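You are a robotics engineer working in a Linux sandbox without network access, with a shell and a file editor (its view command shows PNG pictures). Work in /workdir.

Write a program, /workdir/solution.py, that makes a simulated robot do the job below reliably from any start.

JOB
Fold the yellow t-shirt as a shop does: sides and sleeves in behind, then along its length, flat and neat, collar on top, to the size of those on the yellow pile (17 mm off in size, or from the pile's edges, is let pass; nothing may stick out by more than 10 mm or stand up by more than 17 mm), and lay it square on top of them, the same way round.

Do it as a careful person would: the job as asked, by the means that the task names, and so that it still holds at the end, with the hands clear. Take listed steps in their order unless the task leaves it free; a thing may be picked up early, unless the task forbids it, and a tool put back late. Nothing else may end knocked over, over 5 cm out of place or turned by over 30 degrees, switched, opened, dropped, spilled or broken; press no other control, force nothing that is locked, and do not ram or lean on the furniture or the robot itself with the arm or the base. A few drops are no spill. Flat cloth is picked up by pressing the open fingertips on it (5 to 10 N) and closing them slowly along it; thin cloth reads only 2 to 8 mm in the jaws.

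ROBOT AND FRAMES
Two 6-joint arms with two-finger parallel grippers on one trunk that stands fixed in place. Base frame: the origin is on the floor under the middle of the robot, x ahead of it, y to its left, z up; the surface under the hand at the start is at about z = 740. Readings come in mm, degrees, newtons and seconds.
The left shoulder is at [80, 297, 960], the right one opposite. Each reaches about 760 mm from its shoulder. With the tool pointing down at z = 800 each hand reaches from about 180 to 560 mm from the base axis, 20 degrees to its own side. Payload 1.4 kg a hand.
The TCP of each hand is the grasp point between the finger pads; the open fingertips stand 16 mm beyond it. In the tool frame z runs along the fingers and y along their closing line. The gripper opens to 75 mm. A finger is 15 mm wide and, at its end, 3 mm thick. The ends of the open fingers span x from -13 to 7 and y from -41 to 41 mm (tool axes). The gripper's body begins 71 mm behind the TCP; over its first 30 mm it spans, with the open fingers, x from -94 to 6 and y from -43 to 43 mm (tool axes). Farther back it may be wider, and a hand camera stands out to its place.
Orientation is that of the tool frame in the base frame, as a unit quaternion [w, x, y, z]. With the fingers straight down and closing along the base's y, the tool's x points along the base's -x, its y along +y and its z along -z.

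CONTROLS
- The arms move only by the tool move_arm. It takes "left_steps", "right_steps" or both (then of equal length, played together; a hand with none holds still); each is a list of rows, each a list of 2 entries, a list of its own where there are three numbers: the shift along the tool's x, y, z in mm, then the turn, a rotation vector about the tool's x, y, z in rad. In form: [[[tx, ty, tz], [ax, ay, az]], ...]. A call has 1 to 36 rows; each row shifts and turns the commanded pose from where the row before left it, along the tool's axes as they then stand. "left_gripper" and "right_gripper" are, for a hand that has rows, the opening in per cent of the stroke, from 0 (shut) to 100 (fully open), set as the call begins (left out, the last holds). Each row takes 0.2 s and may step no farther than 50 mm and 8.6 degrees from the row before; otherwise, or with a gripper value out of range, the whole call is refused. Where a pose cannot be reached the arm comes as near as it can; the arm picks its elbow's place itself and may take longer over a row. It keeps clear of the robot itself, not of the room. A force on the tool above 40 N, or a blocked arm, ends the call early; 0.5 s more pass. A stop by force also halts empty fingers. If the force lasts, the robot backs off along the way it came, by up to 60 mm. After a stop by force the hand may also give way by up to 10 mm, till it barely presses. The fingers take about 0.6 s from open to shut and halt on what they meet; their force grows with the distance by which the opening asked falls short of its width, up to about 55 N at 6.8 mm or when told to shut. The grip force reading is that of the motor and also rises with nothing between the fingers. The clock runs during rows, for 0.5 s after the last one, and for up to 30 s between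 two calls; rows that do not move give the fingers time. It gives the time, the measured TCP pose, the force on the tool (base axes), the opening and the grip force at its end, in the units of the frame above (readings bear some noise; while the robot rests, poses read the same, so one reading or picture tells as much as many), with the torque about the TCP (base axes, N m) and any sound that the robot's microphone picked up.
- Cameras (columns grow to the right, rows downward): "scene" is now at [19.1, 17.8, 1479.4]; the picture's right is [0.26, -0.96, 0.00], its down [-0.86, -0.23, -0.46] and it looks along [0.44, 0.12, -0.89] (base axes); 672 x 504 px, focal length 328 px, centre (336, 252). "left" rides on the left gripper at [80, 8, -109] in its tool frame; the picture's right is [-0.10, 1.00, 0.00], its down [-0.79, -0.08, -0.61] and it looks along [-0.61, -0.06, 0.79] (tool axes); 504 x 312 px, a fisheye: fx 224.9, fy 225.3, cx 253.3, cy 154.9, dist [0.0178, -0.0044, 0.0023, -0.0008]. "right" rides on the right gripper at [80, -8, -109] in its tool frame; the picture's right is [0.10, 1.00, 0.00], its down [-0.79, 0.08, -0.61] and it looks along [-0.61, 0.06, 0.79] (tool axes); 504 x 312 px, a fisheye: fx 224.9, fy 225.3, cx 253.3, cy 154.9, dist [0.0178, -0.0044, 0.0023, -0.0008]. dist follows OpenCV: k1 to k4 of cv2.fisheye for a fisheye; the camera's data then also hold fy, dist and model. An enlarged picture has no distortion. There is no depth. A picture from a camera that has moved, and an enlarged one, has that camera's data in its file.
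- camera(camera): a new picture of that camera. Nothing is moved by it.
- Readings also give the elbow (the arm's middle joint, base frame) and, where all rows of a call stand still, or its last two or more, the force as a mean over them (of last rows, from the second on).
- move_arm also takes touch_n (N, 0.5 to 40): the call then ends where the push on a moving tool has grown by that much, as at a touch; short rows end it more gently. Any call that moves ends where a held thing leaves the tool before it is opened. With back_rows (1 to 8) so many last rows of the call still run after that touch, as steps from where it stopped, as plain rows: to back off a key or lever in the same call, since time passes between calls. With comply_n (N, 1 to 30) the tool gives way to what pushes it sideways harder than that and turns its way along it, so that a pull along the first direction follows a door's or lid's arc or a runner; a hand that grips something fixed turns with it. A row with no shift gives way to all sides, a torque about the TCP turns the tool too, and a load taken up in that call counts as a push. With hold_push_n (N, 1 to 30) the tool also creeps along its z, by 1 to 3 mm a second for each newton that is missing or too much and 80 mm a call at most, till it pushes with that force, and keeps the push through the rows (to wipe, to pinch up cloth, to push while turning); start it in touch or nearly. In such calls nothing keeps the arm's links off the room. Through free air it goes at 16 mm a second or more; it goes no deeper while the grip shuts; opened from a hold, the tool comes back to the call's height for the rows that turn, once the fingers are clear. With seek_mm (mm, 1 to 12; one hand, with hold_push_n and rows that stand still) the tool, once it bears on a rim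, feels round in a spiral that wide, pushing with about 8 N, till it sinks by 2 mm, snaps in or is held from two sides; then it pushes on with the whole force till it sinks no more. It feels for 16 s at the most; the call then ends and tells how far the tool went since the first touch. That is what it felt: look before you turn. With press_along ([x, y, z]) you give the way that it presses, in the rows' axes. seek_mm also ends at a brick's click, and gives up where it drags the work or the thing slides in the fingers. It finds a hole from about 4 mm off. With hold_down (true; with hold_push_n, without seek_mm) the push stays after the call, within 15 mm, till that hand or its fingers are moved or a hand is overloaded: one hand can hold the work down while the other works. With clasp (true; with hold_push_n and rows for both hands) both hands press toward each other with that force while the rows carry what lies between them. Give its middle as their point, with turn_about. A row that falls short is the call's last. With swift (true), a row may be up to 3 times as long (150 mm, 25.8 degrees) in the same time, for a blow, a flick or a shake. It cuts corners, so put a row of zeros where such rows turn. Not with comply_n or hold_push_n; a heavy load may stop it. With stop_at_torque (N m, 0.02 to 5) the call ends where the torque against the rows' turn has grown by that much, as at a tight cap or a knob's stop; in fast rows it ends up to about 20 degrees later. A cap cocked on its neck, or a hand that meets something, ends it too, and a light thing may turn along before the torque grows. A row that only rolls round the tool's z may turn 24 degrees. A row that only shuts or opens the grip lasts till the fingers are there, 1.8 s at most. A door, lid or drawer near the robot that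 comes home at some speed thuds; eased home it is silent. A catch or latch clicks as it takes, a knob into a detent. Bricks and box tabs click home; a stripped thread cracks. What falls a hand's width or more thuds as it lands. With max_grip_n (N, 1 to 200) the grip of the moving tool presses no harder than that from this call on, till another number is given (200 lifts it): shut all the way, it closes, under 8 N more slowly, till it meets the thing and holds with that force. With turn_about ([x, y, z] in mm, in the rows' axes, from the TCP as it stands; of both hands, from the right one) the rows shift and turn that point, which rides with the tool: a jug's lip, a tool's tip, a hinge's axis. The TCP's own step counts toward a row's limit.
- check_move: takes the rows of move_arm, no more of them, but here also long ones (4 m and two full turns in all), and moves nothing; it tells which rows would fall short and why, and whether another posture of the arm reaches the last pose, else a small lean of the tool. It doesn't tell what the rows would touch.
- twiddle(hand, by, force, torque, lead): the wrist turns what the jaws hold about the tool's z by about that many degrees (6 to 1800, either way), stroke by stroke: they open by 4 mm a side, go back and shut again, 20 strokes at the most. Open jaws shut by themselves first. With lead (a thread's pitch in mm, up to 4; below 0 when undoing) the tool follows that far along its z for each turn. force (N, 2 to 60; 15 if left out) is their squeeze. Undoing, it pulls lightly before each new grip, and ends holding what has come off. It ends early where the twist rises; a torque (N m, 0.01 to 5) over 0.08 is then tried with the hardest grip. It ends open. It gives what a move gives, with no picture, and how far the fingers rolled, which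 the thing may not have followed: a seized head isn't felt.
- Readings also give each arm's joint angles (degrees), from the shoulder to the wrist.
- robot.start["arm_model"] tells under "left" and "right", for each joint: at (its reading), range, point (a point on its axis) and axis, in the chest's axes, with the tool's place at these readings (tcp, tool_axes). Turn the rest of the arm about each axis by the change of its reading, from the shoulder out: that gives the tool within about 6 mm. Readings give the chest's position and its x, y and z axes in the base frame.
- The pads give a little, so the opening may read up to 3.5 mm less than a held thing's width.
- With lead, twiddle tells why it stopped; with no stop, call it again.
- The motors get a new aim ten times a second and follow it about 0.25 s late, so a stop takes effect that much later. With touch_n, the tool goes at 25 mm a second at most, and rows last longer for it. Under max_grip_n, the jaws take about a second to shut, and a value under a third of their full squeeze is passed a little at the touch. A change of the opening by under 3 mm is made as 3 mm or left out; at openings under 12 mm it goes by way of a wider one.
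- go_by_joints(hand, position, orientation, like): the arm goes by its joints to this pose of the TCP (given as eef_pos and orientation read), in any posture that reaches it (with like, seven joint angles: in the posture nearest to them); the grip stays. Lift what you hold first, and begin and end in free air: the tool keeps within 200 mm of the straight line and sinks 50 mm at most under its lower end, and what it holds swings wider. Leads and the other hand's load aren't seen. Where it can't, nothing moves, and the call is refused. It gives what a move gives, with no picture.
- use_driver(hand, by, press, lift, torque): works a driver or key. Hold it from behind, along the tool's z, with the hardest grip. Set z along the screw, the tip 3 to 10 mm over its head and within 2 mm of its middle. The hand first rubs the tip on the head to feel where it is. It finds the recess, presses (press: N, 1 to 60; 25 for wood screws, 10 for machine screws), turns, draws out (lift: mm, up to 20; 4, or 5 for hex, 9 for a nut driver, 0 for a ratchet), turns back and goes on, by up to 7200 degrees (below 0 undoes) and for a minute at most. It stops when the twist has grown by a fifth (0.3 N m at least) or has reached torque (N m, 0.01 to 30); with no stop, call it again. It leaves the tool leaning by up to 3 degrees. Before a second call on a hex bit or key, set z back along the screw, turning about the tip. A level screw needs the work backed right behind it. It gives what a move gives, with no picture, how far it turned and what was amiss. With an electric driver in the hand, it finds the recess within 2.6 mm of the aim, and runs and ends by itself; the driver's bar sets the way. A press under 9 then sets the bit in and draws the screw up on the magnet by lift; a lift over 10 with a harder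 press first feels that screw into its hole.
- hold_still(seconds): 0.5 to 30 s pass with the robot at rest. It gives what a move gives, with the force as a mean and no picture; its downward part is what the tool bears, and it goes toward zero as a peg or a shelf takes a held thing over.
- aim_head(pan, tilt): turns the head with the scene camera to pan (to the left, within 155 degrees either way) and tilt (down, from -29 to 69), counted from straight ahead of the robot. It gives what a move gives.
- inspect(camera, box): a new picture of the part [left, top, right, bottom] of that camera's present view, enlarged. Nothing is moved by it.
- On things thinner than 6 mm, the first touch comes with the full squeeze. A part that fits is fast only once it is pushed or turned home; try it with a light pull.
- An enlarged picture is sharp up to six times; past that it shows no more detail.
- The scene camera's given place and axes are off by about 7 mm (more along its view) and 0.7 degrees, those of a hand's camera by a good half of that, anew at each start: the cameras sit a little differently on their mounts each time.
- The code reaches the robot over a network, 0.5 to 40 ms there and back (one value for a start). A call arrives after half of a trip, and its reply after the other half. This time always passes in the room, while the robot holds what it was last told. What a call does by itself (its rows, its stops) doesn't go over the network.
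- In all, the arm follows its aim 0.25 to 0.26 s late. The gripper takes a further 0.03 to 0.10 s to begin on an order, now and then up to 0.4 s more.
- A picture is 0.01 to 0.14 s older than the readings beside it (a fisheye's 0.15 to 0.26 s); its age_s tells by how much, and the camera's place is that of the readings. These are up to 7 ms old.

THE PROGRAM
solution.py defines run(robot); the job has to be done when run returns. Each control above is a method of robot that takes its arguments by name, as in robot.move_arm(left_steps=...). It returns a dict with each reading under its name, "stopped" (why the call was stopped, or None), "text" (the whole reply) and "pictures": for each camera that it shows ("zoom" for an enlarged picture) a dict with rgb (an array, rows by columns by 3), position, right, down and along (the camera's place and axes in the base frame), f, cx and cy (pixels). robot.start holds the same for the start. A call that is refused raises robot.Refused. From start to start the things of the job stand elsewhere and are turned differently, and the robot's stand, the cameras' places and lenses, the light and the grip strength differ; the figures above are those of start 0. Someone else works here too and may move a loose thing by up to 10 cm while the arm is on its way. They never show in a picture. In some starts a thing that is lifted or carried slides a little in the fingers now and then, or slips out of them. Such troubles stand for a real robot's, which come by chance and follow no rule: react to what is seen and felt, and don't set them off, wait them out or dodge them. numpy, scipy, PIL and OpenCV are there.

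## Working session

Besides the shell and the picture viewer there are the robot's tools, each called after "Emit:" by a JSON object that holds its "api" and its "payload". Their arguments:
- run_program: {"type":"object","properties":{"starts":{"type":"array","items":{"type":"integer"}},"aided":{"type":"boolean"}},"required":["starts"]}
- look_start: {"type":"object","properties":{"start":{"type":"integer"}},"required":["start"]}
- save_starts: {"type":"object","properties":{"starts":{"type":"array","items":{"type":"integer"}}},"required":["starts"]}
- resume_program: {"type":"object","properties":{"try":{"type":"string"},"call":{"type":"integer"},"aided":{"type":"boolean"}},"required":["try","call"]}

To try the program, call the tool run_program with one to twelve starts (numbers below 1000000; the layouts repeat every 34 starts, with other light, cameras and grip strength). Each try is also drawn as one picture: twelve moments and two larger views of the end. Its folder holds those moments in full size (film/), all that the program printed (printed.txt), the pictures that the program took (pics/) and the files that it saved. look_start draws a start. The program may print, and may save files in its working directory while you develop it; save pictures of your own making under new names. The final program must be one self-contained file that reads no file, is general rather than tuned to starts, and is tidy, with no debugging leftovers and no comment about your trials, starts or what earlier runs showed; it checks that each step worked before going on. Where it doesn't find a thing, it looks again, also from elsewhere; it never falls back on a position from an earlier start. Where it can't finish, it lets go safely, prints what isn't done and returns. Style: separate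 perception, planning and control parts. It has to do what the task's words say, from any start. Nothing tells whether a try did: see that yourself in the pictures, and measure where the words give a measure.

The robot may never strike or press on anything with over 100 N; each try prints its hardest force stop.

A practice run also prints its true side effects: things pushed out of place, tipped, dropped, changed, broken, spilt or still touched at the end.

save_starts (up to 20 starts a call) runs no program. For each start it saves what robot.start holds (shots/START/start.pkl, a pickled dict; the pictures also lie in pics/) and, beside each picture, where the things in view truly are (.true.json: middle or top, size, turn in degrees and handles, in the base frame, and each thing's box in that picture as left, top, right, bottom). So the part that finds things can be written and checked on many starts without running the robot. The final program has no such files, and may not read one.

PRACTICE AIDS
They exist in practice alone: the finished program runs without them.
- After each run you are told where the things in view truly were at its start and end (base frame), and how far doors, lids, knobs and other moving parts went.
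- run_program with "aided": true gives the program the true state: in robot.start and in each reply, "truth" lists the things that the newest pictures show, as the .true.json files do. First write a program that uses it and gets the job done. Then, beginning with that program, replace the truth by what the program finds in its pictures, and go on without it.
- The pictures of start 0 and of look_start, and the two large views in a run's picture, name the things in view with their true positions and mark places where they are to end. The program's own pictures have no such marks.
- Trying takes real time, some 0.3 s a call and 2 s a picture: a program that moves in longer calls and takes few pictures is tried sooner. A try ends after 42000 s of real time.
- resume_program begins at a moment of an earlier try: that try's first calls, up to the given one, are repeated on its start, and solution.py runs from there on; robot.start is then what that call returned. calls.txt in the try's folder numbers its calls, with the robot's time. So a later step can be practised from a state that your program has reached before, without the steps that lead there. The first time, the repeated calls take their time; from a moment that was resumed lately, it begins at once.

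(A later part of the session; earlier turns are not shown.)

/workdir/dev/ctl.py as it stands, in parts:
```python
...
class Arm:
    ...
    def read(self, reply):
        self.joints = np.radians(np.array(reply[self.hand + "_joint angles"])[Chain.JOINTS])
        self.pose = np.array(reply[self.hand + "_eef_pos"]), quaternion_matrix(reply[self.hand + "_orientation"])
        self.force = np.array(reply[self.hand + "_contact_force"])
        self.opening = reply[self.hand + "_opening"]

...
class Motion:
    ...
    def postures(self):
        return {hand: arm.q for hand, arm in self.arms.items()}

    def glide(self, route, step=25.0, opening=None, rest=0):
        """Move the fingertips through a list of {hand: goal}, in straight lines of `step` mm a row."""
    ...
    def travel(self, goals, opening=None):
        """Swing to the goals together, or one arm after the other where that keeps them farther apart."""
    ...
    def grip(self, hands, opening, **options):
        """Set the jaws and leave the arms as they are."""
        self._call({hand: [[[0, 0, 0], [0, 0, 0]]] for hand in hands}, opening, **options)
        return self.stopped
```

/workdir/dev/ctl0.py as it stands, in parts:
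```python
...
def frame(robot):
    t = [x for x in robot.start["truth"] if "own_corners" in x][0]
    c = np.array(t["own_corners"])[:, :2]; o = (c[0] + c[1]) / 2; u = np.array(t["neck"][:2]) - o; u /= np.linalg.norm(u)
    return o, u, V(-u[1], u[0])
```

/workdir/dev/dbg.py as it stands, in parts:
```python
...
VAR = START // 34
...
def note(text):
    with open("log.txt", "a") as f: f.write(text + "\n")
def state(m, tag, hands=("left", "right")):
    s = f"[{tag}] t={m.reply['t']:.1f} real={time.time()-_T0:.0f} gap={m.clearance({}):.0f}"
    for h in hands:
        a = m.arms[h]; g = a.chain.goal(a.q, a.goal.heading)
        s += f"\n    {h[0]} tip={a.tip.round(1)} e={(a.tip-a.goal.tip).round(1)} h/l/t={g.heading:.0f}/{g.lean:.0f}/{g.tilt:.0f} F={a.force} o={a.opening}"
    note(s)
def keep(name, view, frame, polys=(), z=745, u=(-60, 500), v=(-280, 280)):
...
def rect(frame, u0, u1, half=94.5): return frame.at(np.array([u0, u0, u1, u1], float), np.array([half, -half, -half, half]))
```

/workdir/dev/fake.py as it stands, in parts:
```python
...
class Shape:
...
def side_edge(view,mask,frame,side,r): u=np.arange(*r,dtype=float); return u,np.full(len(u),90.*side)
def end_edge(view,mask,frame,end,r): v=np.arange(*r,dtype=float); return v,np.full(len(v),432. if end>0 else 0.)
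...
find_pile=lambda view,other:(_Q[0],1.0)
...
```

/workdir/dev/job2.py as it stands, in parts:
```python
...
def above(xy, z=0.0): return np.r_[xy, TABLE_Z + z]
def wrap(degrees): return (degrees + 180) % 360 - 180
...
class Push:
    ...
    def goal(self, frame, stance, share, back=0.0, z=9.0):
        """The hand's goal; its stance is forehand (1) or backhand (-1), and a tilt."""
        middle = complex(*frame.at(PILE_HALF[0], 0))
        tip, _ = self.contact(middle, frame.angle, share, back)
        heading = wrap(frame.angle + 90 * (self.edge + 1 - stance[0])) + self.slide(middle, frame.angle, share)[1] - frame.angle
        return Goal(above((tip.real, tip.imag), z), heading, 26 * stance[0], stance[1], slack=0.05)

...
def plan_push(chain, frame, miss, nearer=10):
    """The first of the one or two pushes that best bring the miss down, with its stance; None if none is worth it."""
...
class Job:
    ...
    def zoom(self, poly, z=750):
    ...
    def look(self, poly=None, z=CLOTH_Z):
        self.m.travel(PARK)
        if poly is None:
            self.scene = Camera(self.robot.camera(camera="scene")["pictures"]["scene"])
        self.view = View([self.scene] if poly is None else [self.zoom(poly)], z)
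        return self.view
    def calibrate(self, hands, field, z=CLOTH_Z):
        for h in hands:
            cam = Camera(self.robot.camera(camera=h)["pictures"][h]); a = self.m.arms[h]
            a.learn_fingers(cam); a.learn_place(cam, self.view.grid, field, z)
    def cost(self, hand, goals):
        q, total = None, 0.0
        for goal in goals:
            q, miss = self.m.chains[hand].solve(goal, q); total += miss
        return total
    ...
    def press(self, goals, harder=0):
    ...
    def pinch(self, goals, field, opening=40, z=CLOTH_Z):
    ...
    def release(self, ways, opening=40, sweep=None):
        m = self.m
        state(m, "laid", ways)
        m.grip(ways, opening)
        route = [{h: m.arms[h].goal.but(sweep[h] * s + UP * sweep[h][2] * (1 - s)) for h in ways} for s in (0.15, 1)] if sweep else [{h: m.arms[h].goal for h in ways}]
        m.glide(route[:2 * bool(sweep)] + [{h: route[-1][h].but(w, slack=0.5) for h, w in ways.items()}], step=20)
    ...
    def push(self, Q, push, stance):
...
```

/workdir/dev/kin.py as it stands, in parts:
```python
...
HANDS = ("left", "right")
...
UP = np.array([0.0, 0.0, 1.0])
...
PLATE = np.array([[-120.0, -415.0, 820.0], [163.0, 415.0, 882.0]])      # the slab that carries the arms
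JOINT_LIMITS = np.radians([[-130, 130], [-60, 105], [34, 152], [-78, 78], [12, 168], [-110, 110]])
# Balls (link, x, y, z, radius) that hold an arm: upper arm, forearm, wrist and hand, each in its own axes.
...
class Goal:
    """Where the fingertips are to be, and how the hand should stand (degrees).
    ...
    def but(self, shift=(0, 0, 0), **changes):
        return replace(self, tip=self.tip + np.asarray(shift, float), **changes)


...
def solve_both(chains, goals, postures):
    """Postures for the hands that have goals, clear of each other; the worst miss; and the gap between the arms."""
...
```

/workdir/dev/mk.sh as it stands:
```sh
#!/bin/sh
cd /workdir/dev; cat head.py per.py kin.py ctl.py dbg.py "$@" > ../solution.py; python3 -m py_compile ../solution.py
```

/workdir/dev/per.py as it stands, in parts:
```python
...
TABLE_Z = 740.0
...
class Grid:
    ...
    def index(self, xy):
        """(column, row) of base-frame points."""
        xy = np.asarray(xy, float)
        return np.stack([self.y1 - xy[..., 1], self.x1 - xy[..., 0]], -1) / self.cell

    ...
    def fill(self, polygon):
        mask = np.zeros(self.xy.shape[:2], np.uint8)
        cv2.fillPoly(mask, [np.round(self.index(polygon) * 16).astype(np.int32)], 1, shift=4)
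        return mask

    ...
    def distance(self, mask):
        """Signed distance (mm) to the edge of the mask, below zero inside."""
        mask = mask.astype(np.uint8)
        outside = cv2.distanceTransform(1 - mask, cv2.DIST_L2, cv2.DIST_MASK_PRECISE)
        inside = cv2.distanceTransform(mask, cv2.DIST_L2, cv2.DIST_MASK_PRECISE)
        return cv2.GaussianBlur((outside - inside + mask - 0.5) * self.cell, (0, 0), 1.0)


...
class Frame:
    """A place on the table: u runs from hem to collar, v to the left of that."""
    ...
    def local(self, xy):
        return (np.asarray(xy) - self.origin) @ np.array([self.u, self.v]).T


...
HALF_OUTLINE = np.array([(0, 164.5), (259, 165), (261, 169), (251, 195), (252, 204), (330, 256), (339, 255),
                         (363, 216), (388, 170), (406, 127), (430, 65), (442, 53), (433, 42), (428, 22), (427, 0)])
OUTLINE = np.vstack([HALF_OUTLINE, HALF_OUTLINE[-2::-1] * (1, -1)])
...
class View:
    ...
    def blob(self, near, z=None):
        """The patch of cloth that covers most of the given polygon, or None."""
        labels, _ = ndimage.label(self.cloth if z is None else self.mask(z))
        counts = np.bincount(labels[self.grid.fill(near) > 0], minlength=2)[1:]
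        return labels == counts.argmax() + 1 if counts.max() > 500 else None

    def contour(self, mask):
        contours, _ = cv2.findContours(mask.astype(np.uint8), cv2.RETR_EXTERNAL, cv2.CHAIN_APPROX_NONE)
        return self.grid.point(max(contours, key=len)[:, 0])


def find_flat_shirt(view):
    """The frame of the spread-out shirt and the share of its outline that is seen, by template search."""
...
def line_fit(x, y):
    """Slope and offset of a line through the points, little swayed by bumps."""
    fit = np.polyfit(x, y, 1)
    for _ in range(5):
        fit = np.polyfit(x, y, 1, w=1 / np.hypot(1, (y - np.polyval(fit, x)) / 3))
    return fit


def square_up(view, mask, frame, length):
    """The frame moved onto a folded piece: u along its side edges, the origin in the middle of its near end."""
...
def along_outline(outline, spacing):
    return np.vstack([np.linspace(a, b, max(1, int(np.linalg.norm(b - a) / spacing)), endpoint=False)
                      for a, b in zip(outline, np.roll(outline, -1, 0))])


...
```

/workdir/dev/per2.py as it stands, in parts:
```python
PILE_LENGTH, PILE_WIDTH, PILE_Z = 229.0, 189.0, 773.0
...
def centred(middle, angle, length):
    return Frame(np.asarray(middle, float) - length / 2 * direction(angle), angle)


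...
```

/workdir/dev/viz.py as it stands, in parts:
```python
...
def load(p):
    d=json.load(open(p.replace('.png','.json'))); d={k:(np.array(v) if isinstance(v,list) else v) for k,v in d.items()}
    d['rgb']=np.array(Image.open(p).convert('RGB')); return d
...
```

View /tmp/a.png

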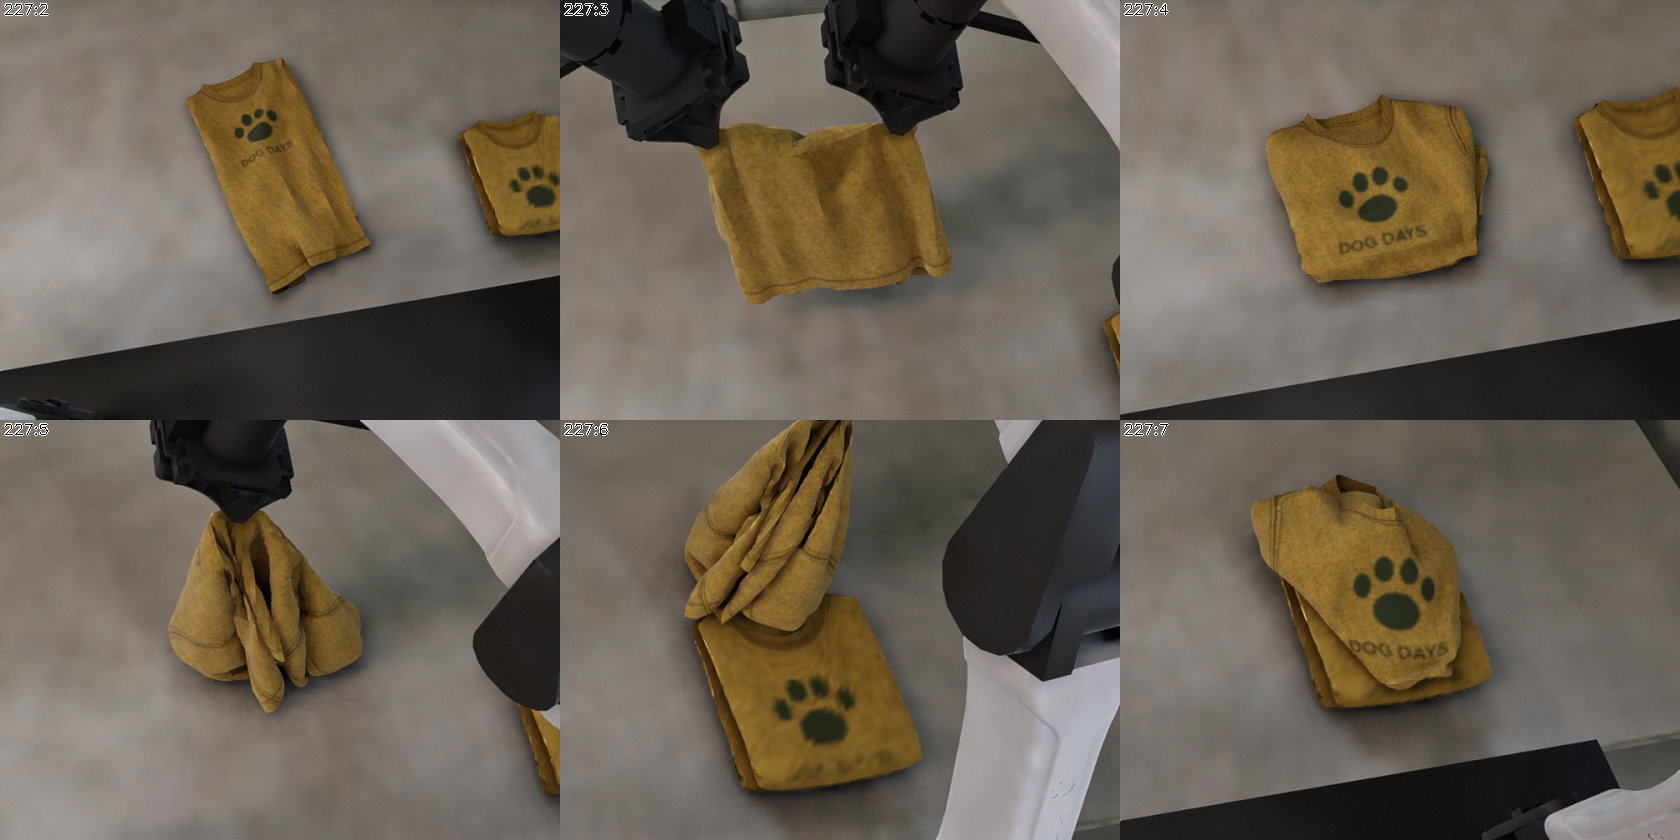

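```bash
cd /workdir
for r in runs/013_start* runs/011_start*; do echo -n "$(basename $r): "; grep -E "landed|STOP|MISSED" $r/log.txt | sed -E "s/array\(\[([^]]*)\]\)/[\1]/g; s/landed //; s/'left'/L/g; s/'right'/R/g; s/ +/ /g; s/STOP /!/; s/the held thing left the tool/SLIP/" | tr -d '\n{}()' | sed -E 's/\[[^]]*\], //g' | cut -c1-260; echo; done; python3 - <<'E'
import pickle
s=pickle.load(open('/workdir/shots/0/start.pkl','rb'))
print(s['arm_model']['left']['range'])
E
```

```text
013_start0:  L: 3.6, R: 3.0 L: 2.5, R: 3.0 L: 2.5, R: 0.0 MISSED [R] R: 2.1 L: 0.0, R: 3.6 MISSED [L] L: 0.9

013_start113:  L: 3.1, R: 1.8 L: 3.3, R: 3.3 L: 2.6, R: 3.1 L: 2.2, R: 3.3

013_start150:  L: 3.4, R: 3.1 L: 2.6, R: 3.7 L: 2.4, R: 1.5 L: 2.4, R: 4.2

013_start187:  L: 3.2, R: 3.2 L: 3.5, R: 3.2 L: 3.2, R: 2.3 L: 2.0, R: 2.6

013_start225:  L: 3.4, R: 3.4 L: 3.4, R: 3.1 L: 3.4, R: 1.9 !stopped in row 4 left hand: the force on the tool passed its limit at 40 N the readings are from after the stop; the commanded pose is now the measured one L: 0.0, R: 4.3 MISSED [L] L: 0.9

013_start261:  L: 3.1, R: 2.8 L: 3.4, R: 3.1 L: 2.5, R: 0.0 MISSED [R] R: 2.2 L: 1.7, R: 4.2 !stopped in row 33 left hand: SLIP; the commanded pose is now the measured one

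013_start299:  L: 3.2, R: 2.9 L: 3.2, R: 3.1 L: 3.0, R: 0.0 MISSED [R] R: 0.8 !stopped in row 6 right hand: SLIP; the commanded pose is now the measured one L: 0.0, R: 2.0 MISSED [L] L: 1.9

013_start336:  L: 3.2, R: 2.6 L: 3.3, R: 3.0 L: 3.0, R: 0.0 MISSED [R] R: 3.4 L: 7.4, R: 2.1

013_start372:  L: 3.2, R: 2.4 L: 3.2, R: 3.8 L: 3.0, R: 0.0 MISSED [R] R: 0.0 MISSED [R] R: 0.0 MISSED [R] L: 2.7, R: 4.9

013_start376:  L: 3.4, R: 2.4 L: 3.1, R: 3.1 L: 3.1, R: 1.4 !stopped in row 1 left hand: the force on the tool passed its limit at 42 N the readings are from after the stop; the commanded pose is now the measured one L: 22.4, R: 11.2

013_start39:  L: 3.1, R: 2.6 L: 2.2, R: 3.1 L: 2.9, R: 2.0 L: 13.4, R: 4.2

013_start76:  L: 3.2, R: 2.5 L: 3.2, R: 2.9 L: 2.9, R: 0.0 MISSED [R] R: 2.5 L: 0.0, R: 4.3 MISSED [L] L: 0.0 MISSED [L] L: 0.0 MISSED [L] !stopped in row 4 left hand: SLIP; the commanded pose is now the measured one

011_start0:  L: R: [2.2, 5. , 5.7] L: R: [2.5, 3.5, 2. ] L: R: [17.8, 12.4, -5.2] L: R: [3.3, 0.5, 0.3] MISSED [R] R: [4.5, 1.4, 0.4] MISSED [R] R: [6.6, 1.7, 1.3] MISSED [R] R: [ 2. , -11.4, 11.6]

011_start113:  L: R: [2.7, 3.1, 8.5] L: R: [2.9, 4.9, 2.6] L: R: [-0.7, 2.8, 1.7] !stopped in row 3 left hand: the force on the tool passed its limit at 40 N the readings are from after the stop; the commanded pose is now the measured one L: R: [ 6.7, 4.7, -0.9] R: [-1.2, 4

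011_start150:  L: R: [8.4, 3.1, 8.1] L: R: [6.7, 4.9, 3.3] L: R: [13.2, 5.4, 1.9] L: R: [20.4, 10.6, 5.4] R: [ 4.5, 10.8, 17.7]

011_start187:  L: R: [ 4.8, -1.4, -0.9] L: R: [4.7, 4.9, 0.1] !stopped in row 5 left hand: the force on the tool passed its limit at 43 N the readings are from after the stop; the commanded pose is now the measured one L: R: [14.4, 5.4, -4.7] R: [12.3, 9.3, 2.9] MISSED [R] 

011_start224: 
011_start261:  L: R: [ 4.9, 0.4, -1.4] L: R: [ 5.3, 3.9, -6.3] L: R: [-1.2, 1.8, -5.8] L: R: [ 8. , 5.6, -4.8] R: [-4. , 3.6, 2.7]

011_start298:  L: R: [11. , 6.1, 3.5] L: R: [ 3.9, 0.1, -2.6] L: R: [ 8.6, 6.8, -4. ] R: [ 4.9, 11.9, -2.1] R: [-5. , 7.9, 5.2]

011_start335:  L: R: [9.9, 4. , 2.1] L: R: [ 4.1, 2.6, -3.9] L: R: [13.4, 6.4, -6.6] L: R: [ 3.8, 4.7, -6.1] R: [-3.6, 0.6, 3.2]

011_start371:  L: R: [1.2, 1.9, 5.8] L: R: [ 6.6, 6.3, -0.1] L: R: [-0.1, -1.5, -4.2] L: R: [-3.5, 7. , -5.8] R: [-4.9, 4.5, 5.7]

011_start376: 
011_start39:  L: R: [ 0.6, -0.7, 2.1] L: R: [ 3.4, 3.2, -1.4] !stopped in row 5 left hand: the force on the tool passed its limit at 40 N the readings are from after the stop; the commanded pose is now the measured one !stopped in row 1 left hand: the force on the tool pas

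011_start76:  L: R: [-2.2, -0.7, 1.5] L: R: [4.6, 2.7, 0.2] L: R: [-4.9, 4.2, 0.7] R: [ 8.7, 15. , 9.5] R: [ 1. , 13.7, 13.4]

[[-148.0, 173.0], [-88.0, 118.0], [0.0, 0.0], [2.0, 175.0], [-88.0, 88.0], [2.0, 178.0], [-118.0, 118.0]]grep: runs/011_start224/log.txt: No such file or directory
grep: runs/011_start376/log.txt: No such file or directory
```

```bash
cd /workdir; cat dev/fake.py; cat runs/013_start113/log.txt | cut -c1-200 | head -70
```

```text
"""dry run: perfect arms, still pictures"""
import sys,os,pickle,json,numpy as np
os.makedirs('/tmp/fake_start'+sys.argv[1],exist_ok=True); os.chdir('/tmp/fake_start'+sys.argv[1]); open('log.txt','w')
exec(open('/workdir/solution.py').read())
s=int(sys.argv[1])%34
class R:
    class Refused(Exception): pass
    def __init__(self):
        self.start=pickle.load(open(f'/workdir/shots/{s}/start.pkl','rb')); self.r=dict(self.start); self.r['stopped']=None
        self.r['truth']=json.load(open(f'/workdir/shots/{s}/pics/000_scene.true.json'))['things']
        self.C={h:Chain(self.start,h) for h in HANDS}; self.q={h:self.C[h].zero.copy() for h in HANDS}; self.cmd={h:(self.C[h].tcp,self.C[h].tool) for h in HANDS}
    def aim_head(self,**k): return self.r
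    def hold_still(self,**k): return self.r
    def camera(self,camera): return self.r
    def inspect(self,camera,box): return dict(self.r,pictures={'zoom':self.r['pictures']['scene']})
    def move_arm(self,**k):
        self.n=getattr(self,"n",0)+1
        for h in HANDS:
            if h+'_steps' not in k: continue
            assert len(k[h+'_steps'])<=36
            for sh,tu in k[h+'_steps']:
                assert np.linalg.norm(sh)<=50 and np.linalg.norm(tu)<=.15
                p,T=self.cmd[h]; self.cmd[h]=p,T=p+T@sh,T@Rot.from_rotvec(tu).as_matrix()
                for _ in range(4):
                    a,A,pts,ax=self.C[h].forward(self.q[h]); Jm=np.vstack([cross(ax,a-pts).T,ax.T*100])
                    self.q[h]=self.q[h]+np.linalg.solve(Jm.T@Jm+np.eye(6),Jm.T@np.r_[p-a,100*Rot.from_matrix(T@A.T).as_rotvec()])
            a,A,_,_=self.C[h].forward(self.q[h]); d=np.degrees(self.q[h])
            self.r[h+'_joint angles']=[d[0],d[1],0,*d[2:]]; self.r[h+'_eef_pos']=a; x=Rot.from_matrix(A).as_quat(); self.r[h+'_orientation']=[x[3],*x[:3]]
            if h+'_gripper' in k: self.r[h+'_opening']=max(k[h+'_gripper']*.75,2.5)
            n=len(k[h+'_steps'])
        self.r['t']+=n*.2+.5
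        return dict(self.r)
FRICTION=FRICTION*0
Arm.learn_place=lambda *a,**k:True; Arm.learn_fingers=lambda *a,**k:None

_n=[0]; _S=Shape
class Shape:
    share=1.;strain=0.
    def __init__(self,edge,frame,outline): self.frame=frame
    def at(self,u,v): return self.frame.at(u,v)
def side_edge(view,mask,frame,side,r): u=np.arange(*r,dtype=float); return u,np.full(len(u),90.*side)
def end_edge(view,mask,frame,end,r): v=np.arange(*r,dtype=float); return v,np.full(len(v),432. if end>0 else 0.)
def fit_box(view,mask,frame): return frame,229,189
View.blob=lambda self,near,z=None: self.grid.fill(near)>0
_r=R(); _t=_r.r['truth']; _Q=[centred(_t[1]['centre'][:2],_t[1]['yaw']+90,229) if len(_t)>1 else centred((409,-442),-17,229)]
find_pile=lambda view,other:(_Q[0],1.0)
_push=Job.push
def _p(self,Q,*a): _Q[0]=_push(self,Q,*a); return _Q[0]
Job.push=_p
Job.press=lambda self,goals,harder=0: self.m.glide([goals])
run(_r); print('t',_r.r['t'])
  TRUTH top 750 own [[203, 99, 742], [330, -209, 742], [683, -156, 743], [490, 310, 743]] neck [668, 111, 742] corners [[203, 99, 742], [330, -209, 742], [683, -156, 743], [490, 310, 743]]
  SLAB [409, -442, 771] -17 tilt 0
  SLAB [418, -441, 750] -19 tilt 0
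0: shift [-5.6  0.1] -0.2 share 1.00 strain 0.2
  costs left [ 11  17  23   4   4   5   5  37  81 130 328]
  hold left (30, 135) heading 0.0
  costs right [208 121  40  18   9   4  14  83 199 769 725]
  hold right (362, -165) heading 40.0
  left sees: change [ 5.2 19.2 -1.7] [ 3.5  2.5 -3.6] share 0.93 n 675 surprise 11
  right sees: change [ 4.9  1.7 -2.3] [-0.7  0.1 -0.1] share 0.95 n 516 surprise 1
[press] t=17.6 real=66 gap=148
    l tip=[250.3  79.3 740.5] e=[ 4.2 -4.   9.3] h/l/t=-1/-19/-1 F=[-0.9  2.7  7.5] o=40.0
    r tip=[677.4 -58.6 742.5] e=[12.   9.6 17.5] h/l/t=41/41/-1 F=[-1.7  0.3  3.4] o=40.0
  landed {'left': (array([ 3. , -4.2, -1.9]), 3.1), 'right': (array([-2.2,  5. ,  0.7]), 1.8)}
[laid] t=27.1 real=423 gap=183
    l tip=[610.2 352.9 750.3] e=[-5.1 -1.   0.3] h/l/t=-109/0/2 F=[-7.4  0.1  1.1] o=3.1
    r tip=[337.1   4.  746.7] e=[ 3.8 -1.7 -3.3] h/l/t=-63/12/-2 F=[ 2.7  2.2 -0.8] o=1.8
  TRUTH top 764 own [[638, 376, 743], [333, 362, 751], [249, 22, 742], [694, 181, 742]] neck [502, -4, 742] corners [[241, 31, 742], [558, 3, 742], [638, 376, 743], [333, 362, 751]]
  SLAB [409, -442, 771] -17 tilt 0
  SLAB [418, -441, 750] -19 tilt 0
1: shift [ 9. 11.] -4.0 share 0.70 strain 0.9
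  left sees: change [6.7 1.3 2. ] [-0.4 -0.1  0.1] share 0.98 n 579 surprise 3
  right sees: change [ 6.9 -3.9  5.7] [-1.3 -1.  -0.9] share 0.87 n 778 surprise 8
[press] t=44.8 real=539 gap=143
    l tip=[409.8 347.5 738.8] e=[-4.  -0.3 10. ] h/l/t=87/12/0 F=[-3.9  0.1 12.6] o=39.8
    r tip=[394.   -4.8 744.4] e=[-0.4  0.2 17.2] h/l/t=89/12/0 F=[-2. -2. 12.] o=39.6
  landed {'left': (array([ 1.1, -0.9, -3.6]), 3.3), 'right': (array([3.7, 4.5, 2.6]), 3.3)}
[top] t=51.1 real=806 gap=93
    l tip=[ 354.7  450.6 1082.6] e=[-6.8 -3.2  2.6] h/l/t=63/23/-7 F=[-0.3 -0.7 -1.7] o=3.3
    r tip=[ 219.6  126.5 1079.8] e=[-2.  -0.1 -0.2] h/l/t=67/30/1 F=[ 0.1 -0.4 -2.7] o=3.3
  TRUTH top 1099 own [[359, 499, 857], [353, 459, 1028], [179, 159, 949], [274, 179, 744]] neck [205, 101, 980] corners [[196, 88, 926], [215, 83, 1033], [364, 496, 867], [350, 499, 864]]
[laid] t=56.1 real=978 gap=125
    l tip=[662.4 308.2 752.7] e=[-2.8 -4.1 -1.3] h/l/t=62/25/-8 F=[-5.8  0.7  1.5] o=3.3
    r tip=[526.2 -13.4 750.9] e=[ 1.   1.6 -3.1] h/l/t=65/16/-1 F=[-4.7 -2.4  0.1] o=3.3
  TRUTH top 771 own [[487, 446, 742], [601, 341, 756], [405, 58, 750], [274, 193, 741]] neck [423, -2, 742] corners [[267, 157, 746], [514, -37, 743], [680, 321, 751], [485, 447, 753]]
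  SLAB [409, -442, 771] -17 tilt 0
  SLAB [418, -441, 750] -19 tilt 0
2: shift [-14.6  17. ] -1.8 share 0.97 strain 0.5
  far edge [ 82.  77.  85.  84.  81.  82.  88.  90.  95. 103.]
  left sees: change [ 3.8 -1.3  1.8] [ 0.1 -0.4 -0. ] share 0.98 n 430 surprise 2
  right sees: change [ -9.6  -3.7 -10.1] [-1.2  0.7  1.1] share 0.67 n 204 surprise 13
[press] t=76.5 real=1094 gap=74
    l tip=[494.3 435.9 739.1] e=[ 1.5 -2.9 12.1] h/l/t=64/8/-1 F=[-1.8  0.6  8.2] o=36.1
    r tip=[259.6 209.9 740.2] e=[-0.4  9.3 14.9] h/l/t=64/13/0 F=[-1.9 -4.4  4.8] o=36.3
  landed {'left': (array([11.1, -5.3, -3.2]), 2.6), 'right': (array([ 2.5,  7.7, -1.6]), 3.1)}
  got {'left': array([   2.9, -131.8]), 'right': array([ 307.9, -246.2])}
[laid] t=84.2 real=1372 gap=131
    l tip=[561.3 402.6 754.1] e=[ 1.6 -2.8 -3.9] h/l/t=64/8/-0 F=[-0.5  0.7  1.1] o=2.6
    r tip=[514.3  82.7 747. ] e=[ -4.7  -1.7 -11. ] h/l/t=63/24/-1 F=[-2.1 -1.5  1.2] o=3.1
  TRUTH top 773 own [[575, 402, 754], [595, 346, 756], [394, 66, 750], [547, 76, 773]] neck [408, 5, 742] corners [[356, 19, 747], [503, -34, 751], [676, 328, 750], [528, 419, 744]]
  SLAB [409, -442, 771] -17 tilt 0
  SLAB [418, -441, 750] -19 tilt 0
PILE [ 422.5 -447.4] -16.0 share 1.00
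  push 1 208 -20 stance -1 0 from [ 416.3 -445.6] -16.0 to 407-241j 21.2
  deeper ['right']
[press] t=101.9 real=1521 gap=531
    r tip=[ 402.6 -564.1  733.6] e=[ 0.8  4.3 10.6] h/l/t=-106/-27/-1 F=[-1.4  4.3  5.5] o=60.1
  right touch: off -6.4 sd 2.6
[pushed] t=107.9 real=1544 gap=522
    r tip=[ 461.9 -329.6  739.3] e=[ 0.1 -2.2 -7.7] h/l/t=-68/-26/0 F=[ 5.2 -1.8 -1.3] o=60.1
  TRUTH top 773 own [[575, 402, 754], [595, 346, 756], [394, 66, 750], [547, 76, 773]] neck [408, 5, 742] corners [[356, 19, 747], [503, -34, 751], [676, 328, 750], [528, 419, 744]]
PILE [ 419.4 -257.8] 24.6 share 1.00
  TRUTH top 773 own [[575, 402, 754], [595, 346, 756], [394, 66, 750], [547, 76, 773]] neck [408, 5, 742] corners [[356, 19, 747], [503, -34, 751], [676, 328, 750], [528, 419, 744]]
3: shift [  3.5 -14.2] 2.3 left [85. 79. 87. 86. 84. 77. 83. 78. 81. 85.] right [-86. -85. -86. -84. -84. -83. -82. -84. -81. -81.] length 435.0 corners [423.  -64.  417.5  67.5]
  left sees: change [ 6.   3.6 -3.3] [1.  0.9 0.1] share 0.34 n 277 surprise 13
  right sees: change [ 9.9 -6.8 10.8] [ 0.8 -1.7 -0.7] share 0.91 n 425 surprise 20
  hard goal miss 19 gap 33 l [381.  34. 728.] q [ 46.  33. 132. -24. 103.  17.] r [500. -17. 726.] q [28. 78. 34. 66. 85. 57.]
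[press] t=125.7 real=1657 gap=23
    l tip=[398.1  22.3 746.4] e=[ 17.2 -12.   18.7] h/l/t=-24/45/-1 F=[-3.3  2.3  8. ] o=39.6
    r tip=[513.1  -6.1 751.5] e=[13.3 11.1 25.9] h/l/t=-30/-2/8 F=[-2.  -1.4  7.2] o=40.0
```

```bash
cd /workdir/dev; sed -i 's/\[-78, 78\], \[12, 168\], \[-110, 110\]/[-81, 81], [12, 168], [-112, 112]/' kin.py
cat > job3.py <<'E'

SIDE = {"left": 1, "right": -1}
def folded_outline(hem, shoulder):
    """face up, with the flap on the -v side folded under"""
    return np.vstack([[(0, -hem), (0, 164.5)], HALF_OUTLINE[1:], HALF_OUTLINE[-2:-6:-1] * (1, -1), [(418, -shoulder)]])

class Job3(Job):
    def fold_under(self, F, side, spots, field, rise, back, drag=0, taut=10):
        """side: of the fold line (1 left, -1 right); rise: (inward, height) points on the way up"""
        m = self.m
        g = {}
        for h in HANDS:
            tip = above(spots[h], 2)
            ways = [[Goal(tip, wrap(F.angle + turn + off), 8)] for turn in (0, 180) for off in (0, -12, 12, -24, 24)]
            costs = [self.cost(h, w) + 0.25 * abs(off) + self.cost(h, [w[0].but(np.r_[-side * F.v * rise[-1][0], rise[-1][1]], slack=0.5)]) for w, off in zip(ways, (0, -12, 12, -24, 24) * 2)]
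            g[h] = ways[int(np.argmin(costs))][0]; note(f"  under {h} heading {g[h].heading:.0f} costs {np.round(costs).astype(int)}")
        self.pinch(g, field)
        got = {h: F.local(m.arms[h].tip[:2]) for h in g}
        def line(w, z, slack=0.5, share=1.0):
            return {h: replace(g[h], tip=above(F.at(got[h][0] - SIDE[h] * taut / 2 * share, got[h][1] - side * w), z), slack=slack) for h in HANDS}
        m.glide([line(*rise[0], share=0.3)] + [line(*p) for p in rise[1:]], step=30)
        state(m, "top"); self.zoom(rect(F, -60, 500, 300), 800)
        m.glide([line(*back), line(16, 24, 0.3)] + [line(14 - drag, 22, 0.3)] * bool(drag) + [line(4 - drag, 14, 0.2, 0.5)], step=25)
        self.release({h: np.r_[side * F.v * 12, 55] for h in g})
    def roll_under(self, S, fold, edges, field, style, high, out=140, extra=45):
        m = self.m
        if style == "side":
            at = fold + 25
            g = {"left": Goal(above(S.at(at, edges["left"] - 27), 2), S.angle, 12, slack=0.03), "right": Goal(above(S.at(at, edges["right"] + 27), 2), S.angle + 180, 12, slack=0.03)}
        else:
            at = fold
            g = {"left": Goal(above(S.at(at, edges["left"] - 20), 2), S.angle - 60, 20, slack=0.03), "right": Goal(above(S.at(at, edges["right"] + 20), 2), S.angle + 120, 25, slack=0.03)}
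        self.pinch(g, field, 40, 748)
        got = {h: S.local(m.arms[h].tip[:2]) for h in g}; note(f"  got {got}")
        def ridge(d, z, slack=0.6):
            return {h: replace(g[h], tip=above(S.at(at + d, got[h][1] + 3 * SIDE[h]), z), slack=slack) for h in HANDS}
        hem_end = out - (at - 15 - high) - 20
        end = hem_end - fold - extra + (at - fold)
        note(f"  roll {style} high {high} hem_end {hem_end:.0f} end {end:.0f}")
        m.glide([ridge(20, 45), ridge(out, high)], step=28)
        state(m, "top"); self.zoom(rect(S, -60, 500, 220), 800)
        m.glide([ridge(hem_end, 0.8 * high), ridge(end + 75, 0.55 * high), ridge(end + 12, 36, 0.4), ridge(end, 24, 0.3)], step=25)
        self.release({h: np.r_[-S.u * 12 * (style != "side") + S.v * SIDE[h] * 8, 55] for h in g})
        return Frame(S.at(fold + end, 0), S.angle)
    def carry(self, K, length, corners, Q, field, tilt):
        m = self.m
        opening, inside = (44, 28) if tilt == 0 else (60, 10)
        low = (opening / 2 + 3) * np.sin(np.radians(tilt))
        turn = {"left": 0, "right": 18}
        g = {h: Goal(above(K.at(corners[h][0] - 30, corners[h][1] - SIDE[h] * inside), 2 + low), K.angle + turn[h], 8, -SIDE[h] * tilt, slack=0.02) for h in HANDS}
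        m.travel({h: x.but(UP * 80) for h, x in g.items()}, opening)
        self.calibrate(g, field, 755)
        m.glide([{h: x.but(UP * 40) for h, x in g.items()}], step=15)
        self.press(g)
        now = m.postures()
        if tilt: m.glide([{h: m.arms[h].goal.but(-UP * low) for h in g}], step=low / 5, opening=0, rest=2)
        else: m.grip(g, 0, max_grip_n=40)
        note("  landed " + str({h: ((m.arms[h].tip - g[h].tip).round(1), m.arms[h].opening) for h in g}))
        got = {h: K.local(m.arms[h].tip[:2]) for h in g}; note(f"  got {got}")
        held = np.mean([got[h][0] for h in g])
        R = centred(Q.at(109, 0), Q.angle, length); up = PILE_Z - TABLE_Z
        def pair(F, u, z, slack=0.6):
            return {h: replace(g[h], tip=above(F.at(got[h][0] - held + u, got[h][1] + 3 * SIDE[h]), z), heading=g[h].heading + F.angle - K.angle, slack=slack) for h in HANDS}
        top = up + held + 55
        start, end = K.at(0.55 * held, 0), R.at(0, 0)
        swing = [pair(Frame(start + (end - start) * s, K.angle + (R.angle - K.angle) * s), 0, top) for s in (0.25, 0.5, 0.75, 1)]
        m.glide([pair(K, held - 8, 45, 0.3), pair(K, 0.7 * held, 0.8 * held), pair(K, 0.55 * held, top)] + swing, step=30)
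        state(m, "hang"); self.zoom(rect(R, -100, 330, 220), 850)
        m.glide([pair(R, 0, up + held + 12), pair(R, 0.45 * held, up + 0.7 * held), pair(R, held - 18, up + 40, 0.4), pair(R, held, up + 22, 0.3)], step=22)
        self.release({h: np.r_[R.v * SIDE[h] * 14, 55] for h in g}, 44)

def within_reach(base, packet):
    """How far a place of the pile is from one where both hands can lay the packet on it."""
    def miss(at, angle):
        corner = at + np.exp(1j * np.radians(angle)) * complex(70, 75)
        beyond = [330 - np.real(at), np.abs(corner - complex(*base)) - 580, 2 * (-12 - angle), 2 * (angle - 32), np.imag(at) + 170]
        return np.sqrt(sum(np.maximum(b, 0) ** 2 for b in beyond)) + 0.1 * np.hypot(np.abs(at - (370 - 215j)), 2 * (angle - 12))
    return miss
E
cat > p10.py <<'E'

def run(robot):
    J = Job3(robot); m = J.m
    view = J.look(); F, share = find_flat_shirt(view)
    Q, share = find_pile(view, F.at(*OUTLINE.T))
    def shape_of(F, outline, name):
        view = J.look(rect(F, -60, 500, 300)); mask = view.blob(rect(F, 0, 400)) & (view.grid.fill(rect(Q, -20, 235, 112)) == 0)
        s = Shape(view.contour(mask), F, outline)
        note(f"{name}: shift {F.local(s.frame.origin)} {s.frame.angle - F.angle:.1f} share {s.share:.2f} strain {s.strain:.1f}")
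        keep(name, view, s.frame, [s.at(*along_outline(outline, 10).T)])
        return s, mask, view.grid.distance(mask)
    s, mask, field = shape_of(F, OUTLINE, "0")
    drag = 65
    T = centred((455, 105), -77, 432)
    J.turn(s, T, field)
    s, mask, field = shape_of(T, OUTLINE, "1")
    hem, shoulder = 90, 95
    F = s.frame
    J.fold_under(F, -1, {"left": s.at(24, -hem), "right": s.at(394, -shoulder)}, field, [(15, 50), (70, 140), (150, 188)], (145, 160), drag)
    s, mask, field = shape_of(Frame(F.at(0, -drag), F.angle), folded_outline(hem, shoulder), "2")
    F = s.frame
    u, v = side_edge(J.view, mask, F, -1, (10, 400)); line = line_fit(u, v); note(f"  near edge {v[::43]}")
    spots = {}
    for h, at, width in (("left", 24, 180), ("right", 394, 188)):
        u = F.local(s.at(at, 92))[0]; spots[h] = F.at(u, np.polyval(line, u) + width)
    radius = [166, 178][VAR // 6 % 2]
    J.fold_under(F, 1, spots, field, [(186 - radius * np.cos(a), 4 + radius * np.sin(a)) for a in np.radians([15, 40, 65, 88])], (166, 158))
    def measure(F, length, z, name):
        view = J.look(rect(F, -60, length + 60, 200), z); mask = view.blob(rect(F, 0, length - 30)) & (view.grid.fill(rect(Q, -20, 235, 112)) == 0)
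        S = square_up(view, mask, F, length)
        (ul, vl), (ur, vr) = side_edge(view, mask, S, 1, (10, length - 35)), side_edge(view, mask, S, -1, (10, length - 35))
        ev, eu = end_edge(view, mask, S, 1, (-85, 85)); end = np.percentile(eu, 95); k = len(vl) // 9
        note(f"{name}: shift {F.local(S.origin)} {S.angle - F.angle:.1f} left {vl[::k]} right {vr[::k]} end {eu[::17]}")
        keep(name, view, S, [rect(S, 0, length)], z=z, **(dict(u=(-40, 470), v=(-140, 140)) if length > 300 else dict(u=(-60, 300), v=(-180, 180))))
        return S, end, {"left": (ul, vl), "right": (ur, vr)}, (ev, eu), view.grid.distance(mask)
    S, end, sides, _, field = measure(F, 435, 748, "3")
    fold = end - 230
    K = J.roll_under(S, fold, {h: np.interp(fold, *sides[h]) for h in HANDS}, field, ["side", "across"][VAR % 2], [115, 145, 175][VAR // 2 % 3])
    K, end, sides, rim, field = measure(K, 229, 755, "4")
    packet = rect(K, 0, 229, 100)
    def pile(Q, other):
        J.look(rect(Q, -120, 350, 220))
        Q, share = find_pile(J.view, other); note(f"PILE {Q.at(108, 0)} {Q.angle:.1f} share {share:.2f}"); return Q
    home = Q = pile(Q, packet)
    miss = within_reach(m.chains["left"].points[0, :2], K)
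    for attempt in range(3):
        plan = plan_push(m.chains["right"], Q, miss)
        if plan is None: break
        Q = pile(J.push(Q, *plan), packet)
    K, end, sides, rim, field = measure(K, 229, 755, "4")
    corners = {}
    for h in HANDS:
        v = np.interp(end - 55, *sides[h]); corners[h] = (min(np.interp(v - SIDE[h] * 22, *rim), end - 15), v)
    note(f"  corners {corners}")
    J.carry(Frame(K.origin, wrap(K.angle)), end, corners, Q, field, [0, 10, 20][VAR % 3])
    view = J.look(rect(Q, -100, 330, 200), 790)
    keep("5", view, Q, [rect(Q, -6, 223)], z=792, u=(-60, 300), v=(-180, 180))
    state(m, "end")
E
./mk.sh per2.py job2.py job3.py p10.py
sed -i 's/^def end_edge(view,mask,frame,end,r):.*/def square_up(view,mask,frame,length): _n[0]=length; return frame\ndef end_edge(view,mask,frame,end,r): v=np.arange(*r,dtype=float); return v,np.full(len(v),float(_n[0]) if end>0 else 0.)/' fake.py
cat > /tmp/fk.sh <<'E'
#!/bin/sh
cd /workdir/dev
for s in "$@"; do echo "== $s"; python3 fake.py $s 2>&1 | tail -3; grep -E "hard|heading |travel|SHORT| push |^[0-9]:|roll" /tmp/fake_start$s/log.txt | sed -E 's/^([0-9]:).*/\1/' | cut -c1-200; done
E
/tmp/fk.sh 0 39 76
```

```text
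== 0
t 140.60000000000002
0:
  hold left (30, 135) heading -40.0
  hold right (362, -165) heading 20.0
1:
  under left heading -77 costs [ 0  3  3  6  6  0  3  3  6 11]
  under right heading -77 costs [ 4  7  7 19 10  4  6  7  9 10]
2:
  under left heading 103 costs [ 0  3  3  6  6  0  3  4  6 12]
  under right heading 103 costs [ 0  4  3 17  6  0  3  3  7  6]
3:
  hard goal miss 32 gap 34 l [456.  91. 770.] q [ 21.  41.  96.  28.  62. -53.] r [333.  63. 770.] q [ 47.  37. 103.  18.  65. -52.]
  hard goal miss 20 gap 34 l [456.  91. 742.] q [ 20.  44.  99.  21.  61. -53.] r [333.  63. 742.] q [ 48.  41. 104.  13.  66. -52.]
  roll side high 115 hem_end 20 end -205
4:
  push 1 112 10 stance -1 0 from [ 360.9 -372.2] 20.0 to 332-264j 10.0
4:
  travel [('left', 'right')] gap 16
  hard goal miss 150 gap 21 l [445. 136. 782.] q [ 23.  46.  82.  49.  83. -32.] r [324. 108. 782.] q [ 57.  49.  77.  51. 103. 112.]
  hard goal miss 332 gap 34 l [445. 136. 742.] q [ 23.  50.  84.  44.  82. -40.] r [324. 108. 742.] q [ 65.  70.  47.  75. 123. 112.]
  hard goal miss 18 gap 37 l [446. 145. 785.] q [ 17.  44.  86.  49.  67. -60.] r [319. 115. 785.] q [ 48.  40.  99.  23.  76. 112.]
  hard goal miss 17 gap 37 l [ 372. -191.  813.] q [ 60.  61.  49.  49. 110.  74.] r [ 395. -319.  813.] q [ -9.  23. 112.  38.  74. -25.]
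== 39
t 142.60000000000002
0:
  hold left (30, 135) heading 20.0
  hold right (362, -165) heading 20.0
1:
  under left heading -77 costs [ 0  3  3  6  6  0  3  3  6 11]
  under right heading -77 costs [ 4  7  7 19 10  4  6  7  9 10]
2:
  under left heading 103 costs [ 0  3  3  6  6  0  3  3  6 12]
  under right heading 103 costs [ 0  4  3 18  6  0  3  3  7  6]
3:
  hard goal miss 17 gap 38 l [457. 117. 770.] q [  20.   51.   76.   62.   67. -112.] r [321.  85. 770.] q [ 59.  33. 116.  -7. 100.  13.]
  hard goal miss 17 gap 38 l [457. 117. 742.] q [  20.   54.   77.   57.   67. -112.] r [321.  85. 742.] q [ 59.  38. 117. -13. 100.  13.]
  roll across high 115 hem_end 45 end -205
  hard goal miss 18 gap 37 l [429. 244. 803.] q [   3.   25.  116.   33.   66. -112.] r [289. 211. 803.] q [62. 46. 86. 11. 82. 23.]
  hard goal miss 42 gap 37 l [415. 305. 776.] q [  4.  39.  99.  53.  86. -98.] r [275. 273. 776.] q [71. 59. 65. 16. 94. -4.]
  hard goal miss 30 gap 35 l [413. 317. 764.] q [  9.  39. 103.  48.  99. -94.] r [272. 284. 764.] q [ 73.  58.  77.  -3. 100.   6.]
4:
  push 1 320 -10 stance -1 0 from [ 363.8 -524. ] -18.0 to 384-208j 10.6
4:
== 76
t 133.90000000000006
0:
  hold left (30, 135) heading -20.0
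  hold right (362, -165) heading 20.0
1:
  under left heading -77 costs [ 0  3  3  6  6  0  3  3  6 11]
  under right heading -77 costs [ 4  7  7 19 10  4  6  7  9 10]
2:
  under left heading 103 costs [ 0  3  3  6  6  0  3  3  6 12]
  under right heading 103 costs [ 0  4  3 17  6  0  3  3  7  6]
3:
  hard goal miss 31 gap 34 l [456.  91. 770.] q [ 21.  41.  96.  28.  62. -53.] r [333.  63. 770.] q [ 47.  37. 103.  18.  65. -52.]
  hard goal miss 20 gap 33 l [456.  91. 742.] q [ 21.  44.  99.  22.  62. -53.] r [333.  63. 742.] q [ 48.  41. 104.  13.  66. -52.]
  roll side high 145 hem_end 50 end -175
4:
  push 1 128 -10 stance -1 0 from [ 388.5 -349. ] 0.0 to 376-222j 11.5
4:
```

```bash
cd /workdir/dev; python3 - <<'E'
s=open('job3.py').read()
a=s.index("    def roll_under"); b=s.index("        got = {h: S.local")
s=s[:a]+'''    def choose(self, options):
        """options: (penalty, goals); the goals that the arms meet best"""
        costs = []
        for penalty, goals in options:
            _, miss, gap = solve_both(self.m.chains, goals, {})
            costs.append(penalty + miss + 2 * max(34 - gap, 0))
        note(f"  choose {np.round(costs).astype(int)}")
        return options[int(np.argmin(costs))][1]
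    def clamp(self, g, field, opening, z):
        m = self.m
        low = (opening / 2 + 3) * abs(np.sin(np.radians(g["left"].tilt)))
        g = {h: x.but(UP * low) for h, x in g.items()}
        m.travel({h: x.but(UP * 80) for h, x in g.items()}, opening)
        self.calibrate(g, field, z)
        m.glide([{h: x.but(UP * 40) for h, x in g.items()}], step=15)
        self.press(g)
        m.glide([{h: m.arms[h].goal.but(-UP * low) for h in g}], step=low / 5, opening=0, rest=2)
        note("  landed " + str({h: ((m.arms[h].tip - g[h].tip).round(1), m.arms[h].opening) for h in g}))
    def roll_under(self, S, fold, edges, field, style, high, out=140, extra=45):
        m = self.m
        at = fold + 25 * (style != "across")
        inside, tilt = {"side": (23, 0), "across": (19, 0), "edge": (10, 12)}[style]
        spot = {h: above(S.at(at, edges[h] - SIDE[h] * inside), 2) for h in HANDS}
        if style == "across":
            options = [(0.2 * (180 + a - 180 + b), {"left": Goal(spot["left"], S.angle - 90 + a, 22, slack=0.03), "right": Goal(spot["right"], S.angle + 90 + b, 25, slack=0.03)}) for a in (25, 35, 45) for b in (0, 15, 30)]
        else:
            options = [(0.2 * (abs(a) + abs(b)), {"left": Goal(spot["left"], S.angle + a, 12, -tilt, slack=0.03), "right": Goal(spot["right"], S.angle + 180 + b, 12, -tilt, slack=0.03)}) for a in (0, -20, 20) for b in (0, -20, 20)]
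        g = self.choose(options)
        if tilt: self.clamp(g, field, 56, 748)
        else: self.pinch(g, field, 38, 748)
'''+s[b:]
a=s.index("        opening, inside = (44, 28)"); b=s.index("        got = {h: K.local")
s=s[:a]+'''        spot = {h: above(K.at(corners[h][0] - 30, corners[h][1] - SIDE[h] * inside), 2) for h in HANDS}
        g = self.choose([(0.2 * (abs(a) + abs(b)), {"left": Goal(spot["left"], K.angle + a, 10, -tilt, slack=0.02), "right": Goal(spot["right"], K.angle + b, 10, tilt, slack=0.02)}) for a in (0, -15, 15) for b in (15, 25, 35)])
        self.clamp(g, field, 60, 755)
'''+s[b:]
s=s.replace("Q, field, tilt):","Q, field, tilt, inside):")
open('job3.py','w').write(s)
s=open('p10.py').read()
s=s.replace('["side", "across"][VAR % 2], [115, 145, 175][VAR // 2 % 3])','["side", "across", "edge"][VAR % 3], [120, 165][VAR // 3 % 2])').replace("[0, 10, 20][VAR % 3])","[7, 16][VAR % 2], [8, 17][VAR // 2 % 2])")
open('p10.py','w').write(s)
E
./mk.sh per2.py job2.py job3.py p10.py; sed -i 's/|roll"/|roll|choose"/' /tmp/fk.sh; /tmp/fk.sh 0 39 76 113 | grep -v "under\|hold"
```

```text
== 0
t 135.30000000000004
0:
1:
2:
3:
  choose [14 64 72  8 40 12 27 52 45]
  roll side high 120 hem_end 25 end -200
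4:
  push 1 112 10 stance -1 0 from [ 360.9 -372.2] 20.0 to 332-264j 10.0
4:
  choose [ 5  6  9  8 11 27  8  8 10]
== 39
t 140.4
0:
1:
2:
3:
  choose [31 36 62 53 17 34 25 16 20]
  roll across high 120 hem_end 50 end -200
  hard goal miss 30 gap 37 l [419. 301. 776.] q [  -8.   39.  100.   54.   62. -112.] r [275. 268. 776.] q [62. 56. 78.  0. 73. 27.]
  hard goal miss 46 gap 36 l [416. 313. 764.] q [  1.  42.  96.  54.  83. -98.] r [272. 279. 764.] q [71. 68. 48. 31. 94. -1.]
  hard goal miss 21 gap 37 l [421. 326. 819.] q [ -1.  34.  94.  61.  85. -97.] r [262. 289. 819.] q [70. 68. 36. 43. 86. -2.]
  travel [('left', 'right')] gap 21
4:
  push 1 320 -10 stance -1 0 from [ 363.8 -524. ] -18.0 to 384-208j 10.6
4:
  choose [ 5  5  7  8  8 10  8  8 10]
== 76
t 136.90000000000006
0:
1:
2:
3:
  choose [0 4 4 4 8 8 4 8 8]
  roll edge high 120 hem_end 25 end -200
4:
  push 1 128 -10 stance -1 0 from [ 388.5 -349. ] 0.0 to 376-222j 11.5
4:
  choose [  5  29  79  11  15 114   8  17  62]
== 113
t 136.50000000000003
0:
1:
2:
3:
  choose [14 64 71  8 40 12 27 52 44]
  roll side high 165 hem_end 70 end -155
4:
  push 1 208 -20 stance -1 0 from [ 402.8 -440.1] -17.0 to 397-236j 20.2
4:
  choose [ 3  5  7  6  9 12  6  8 10]
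```

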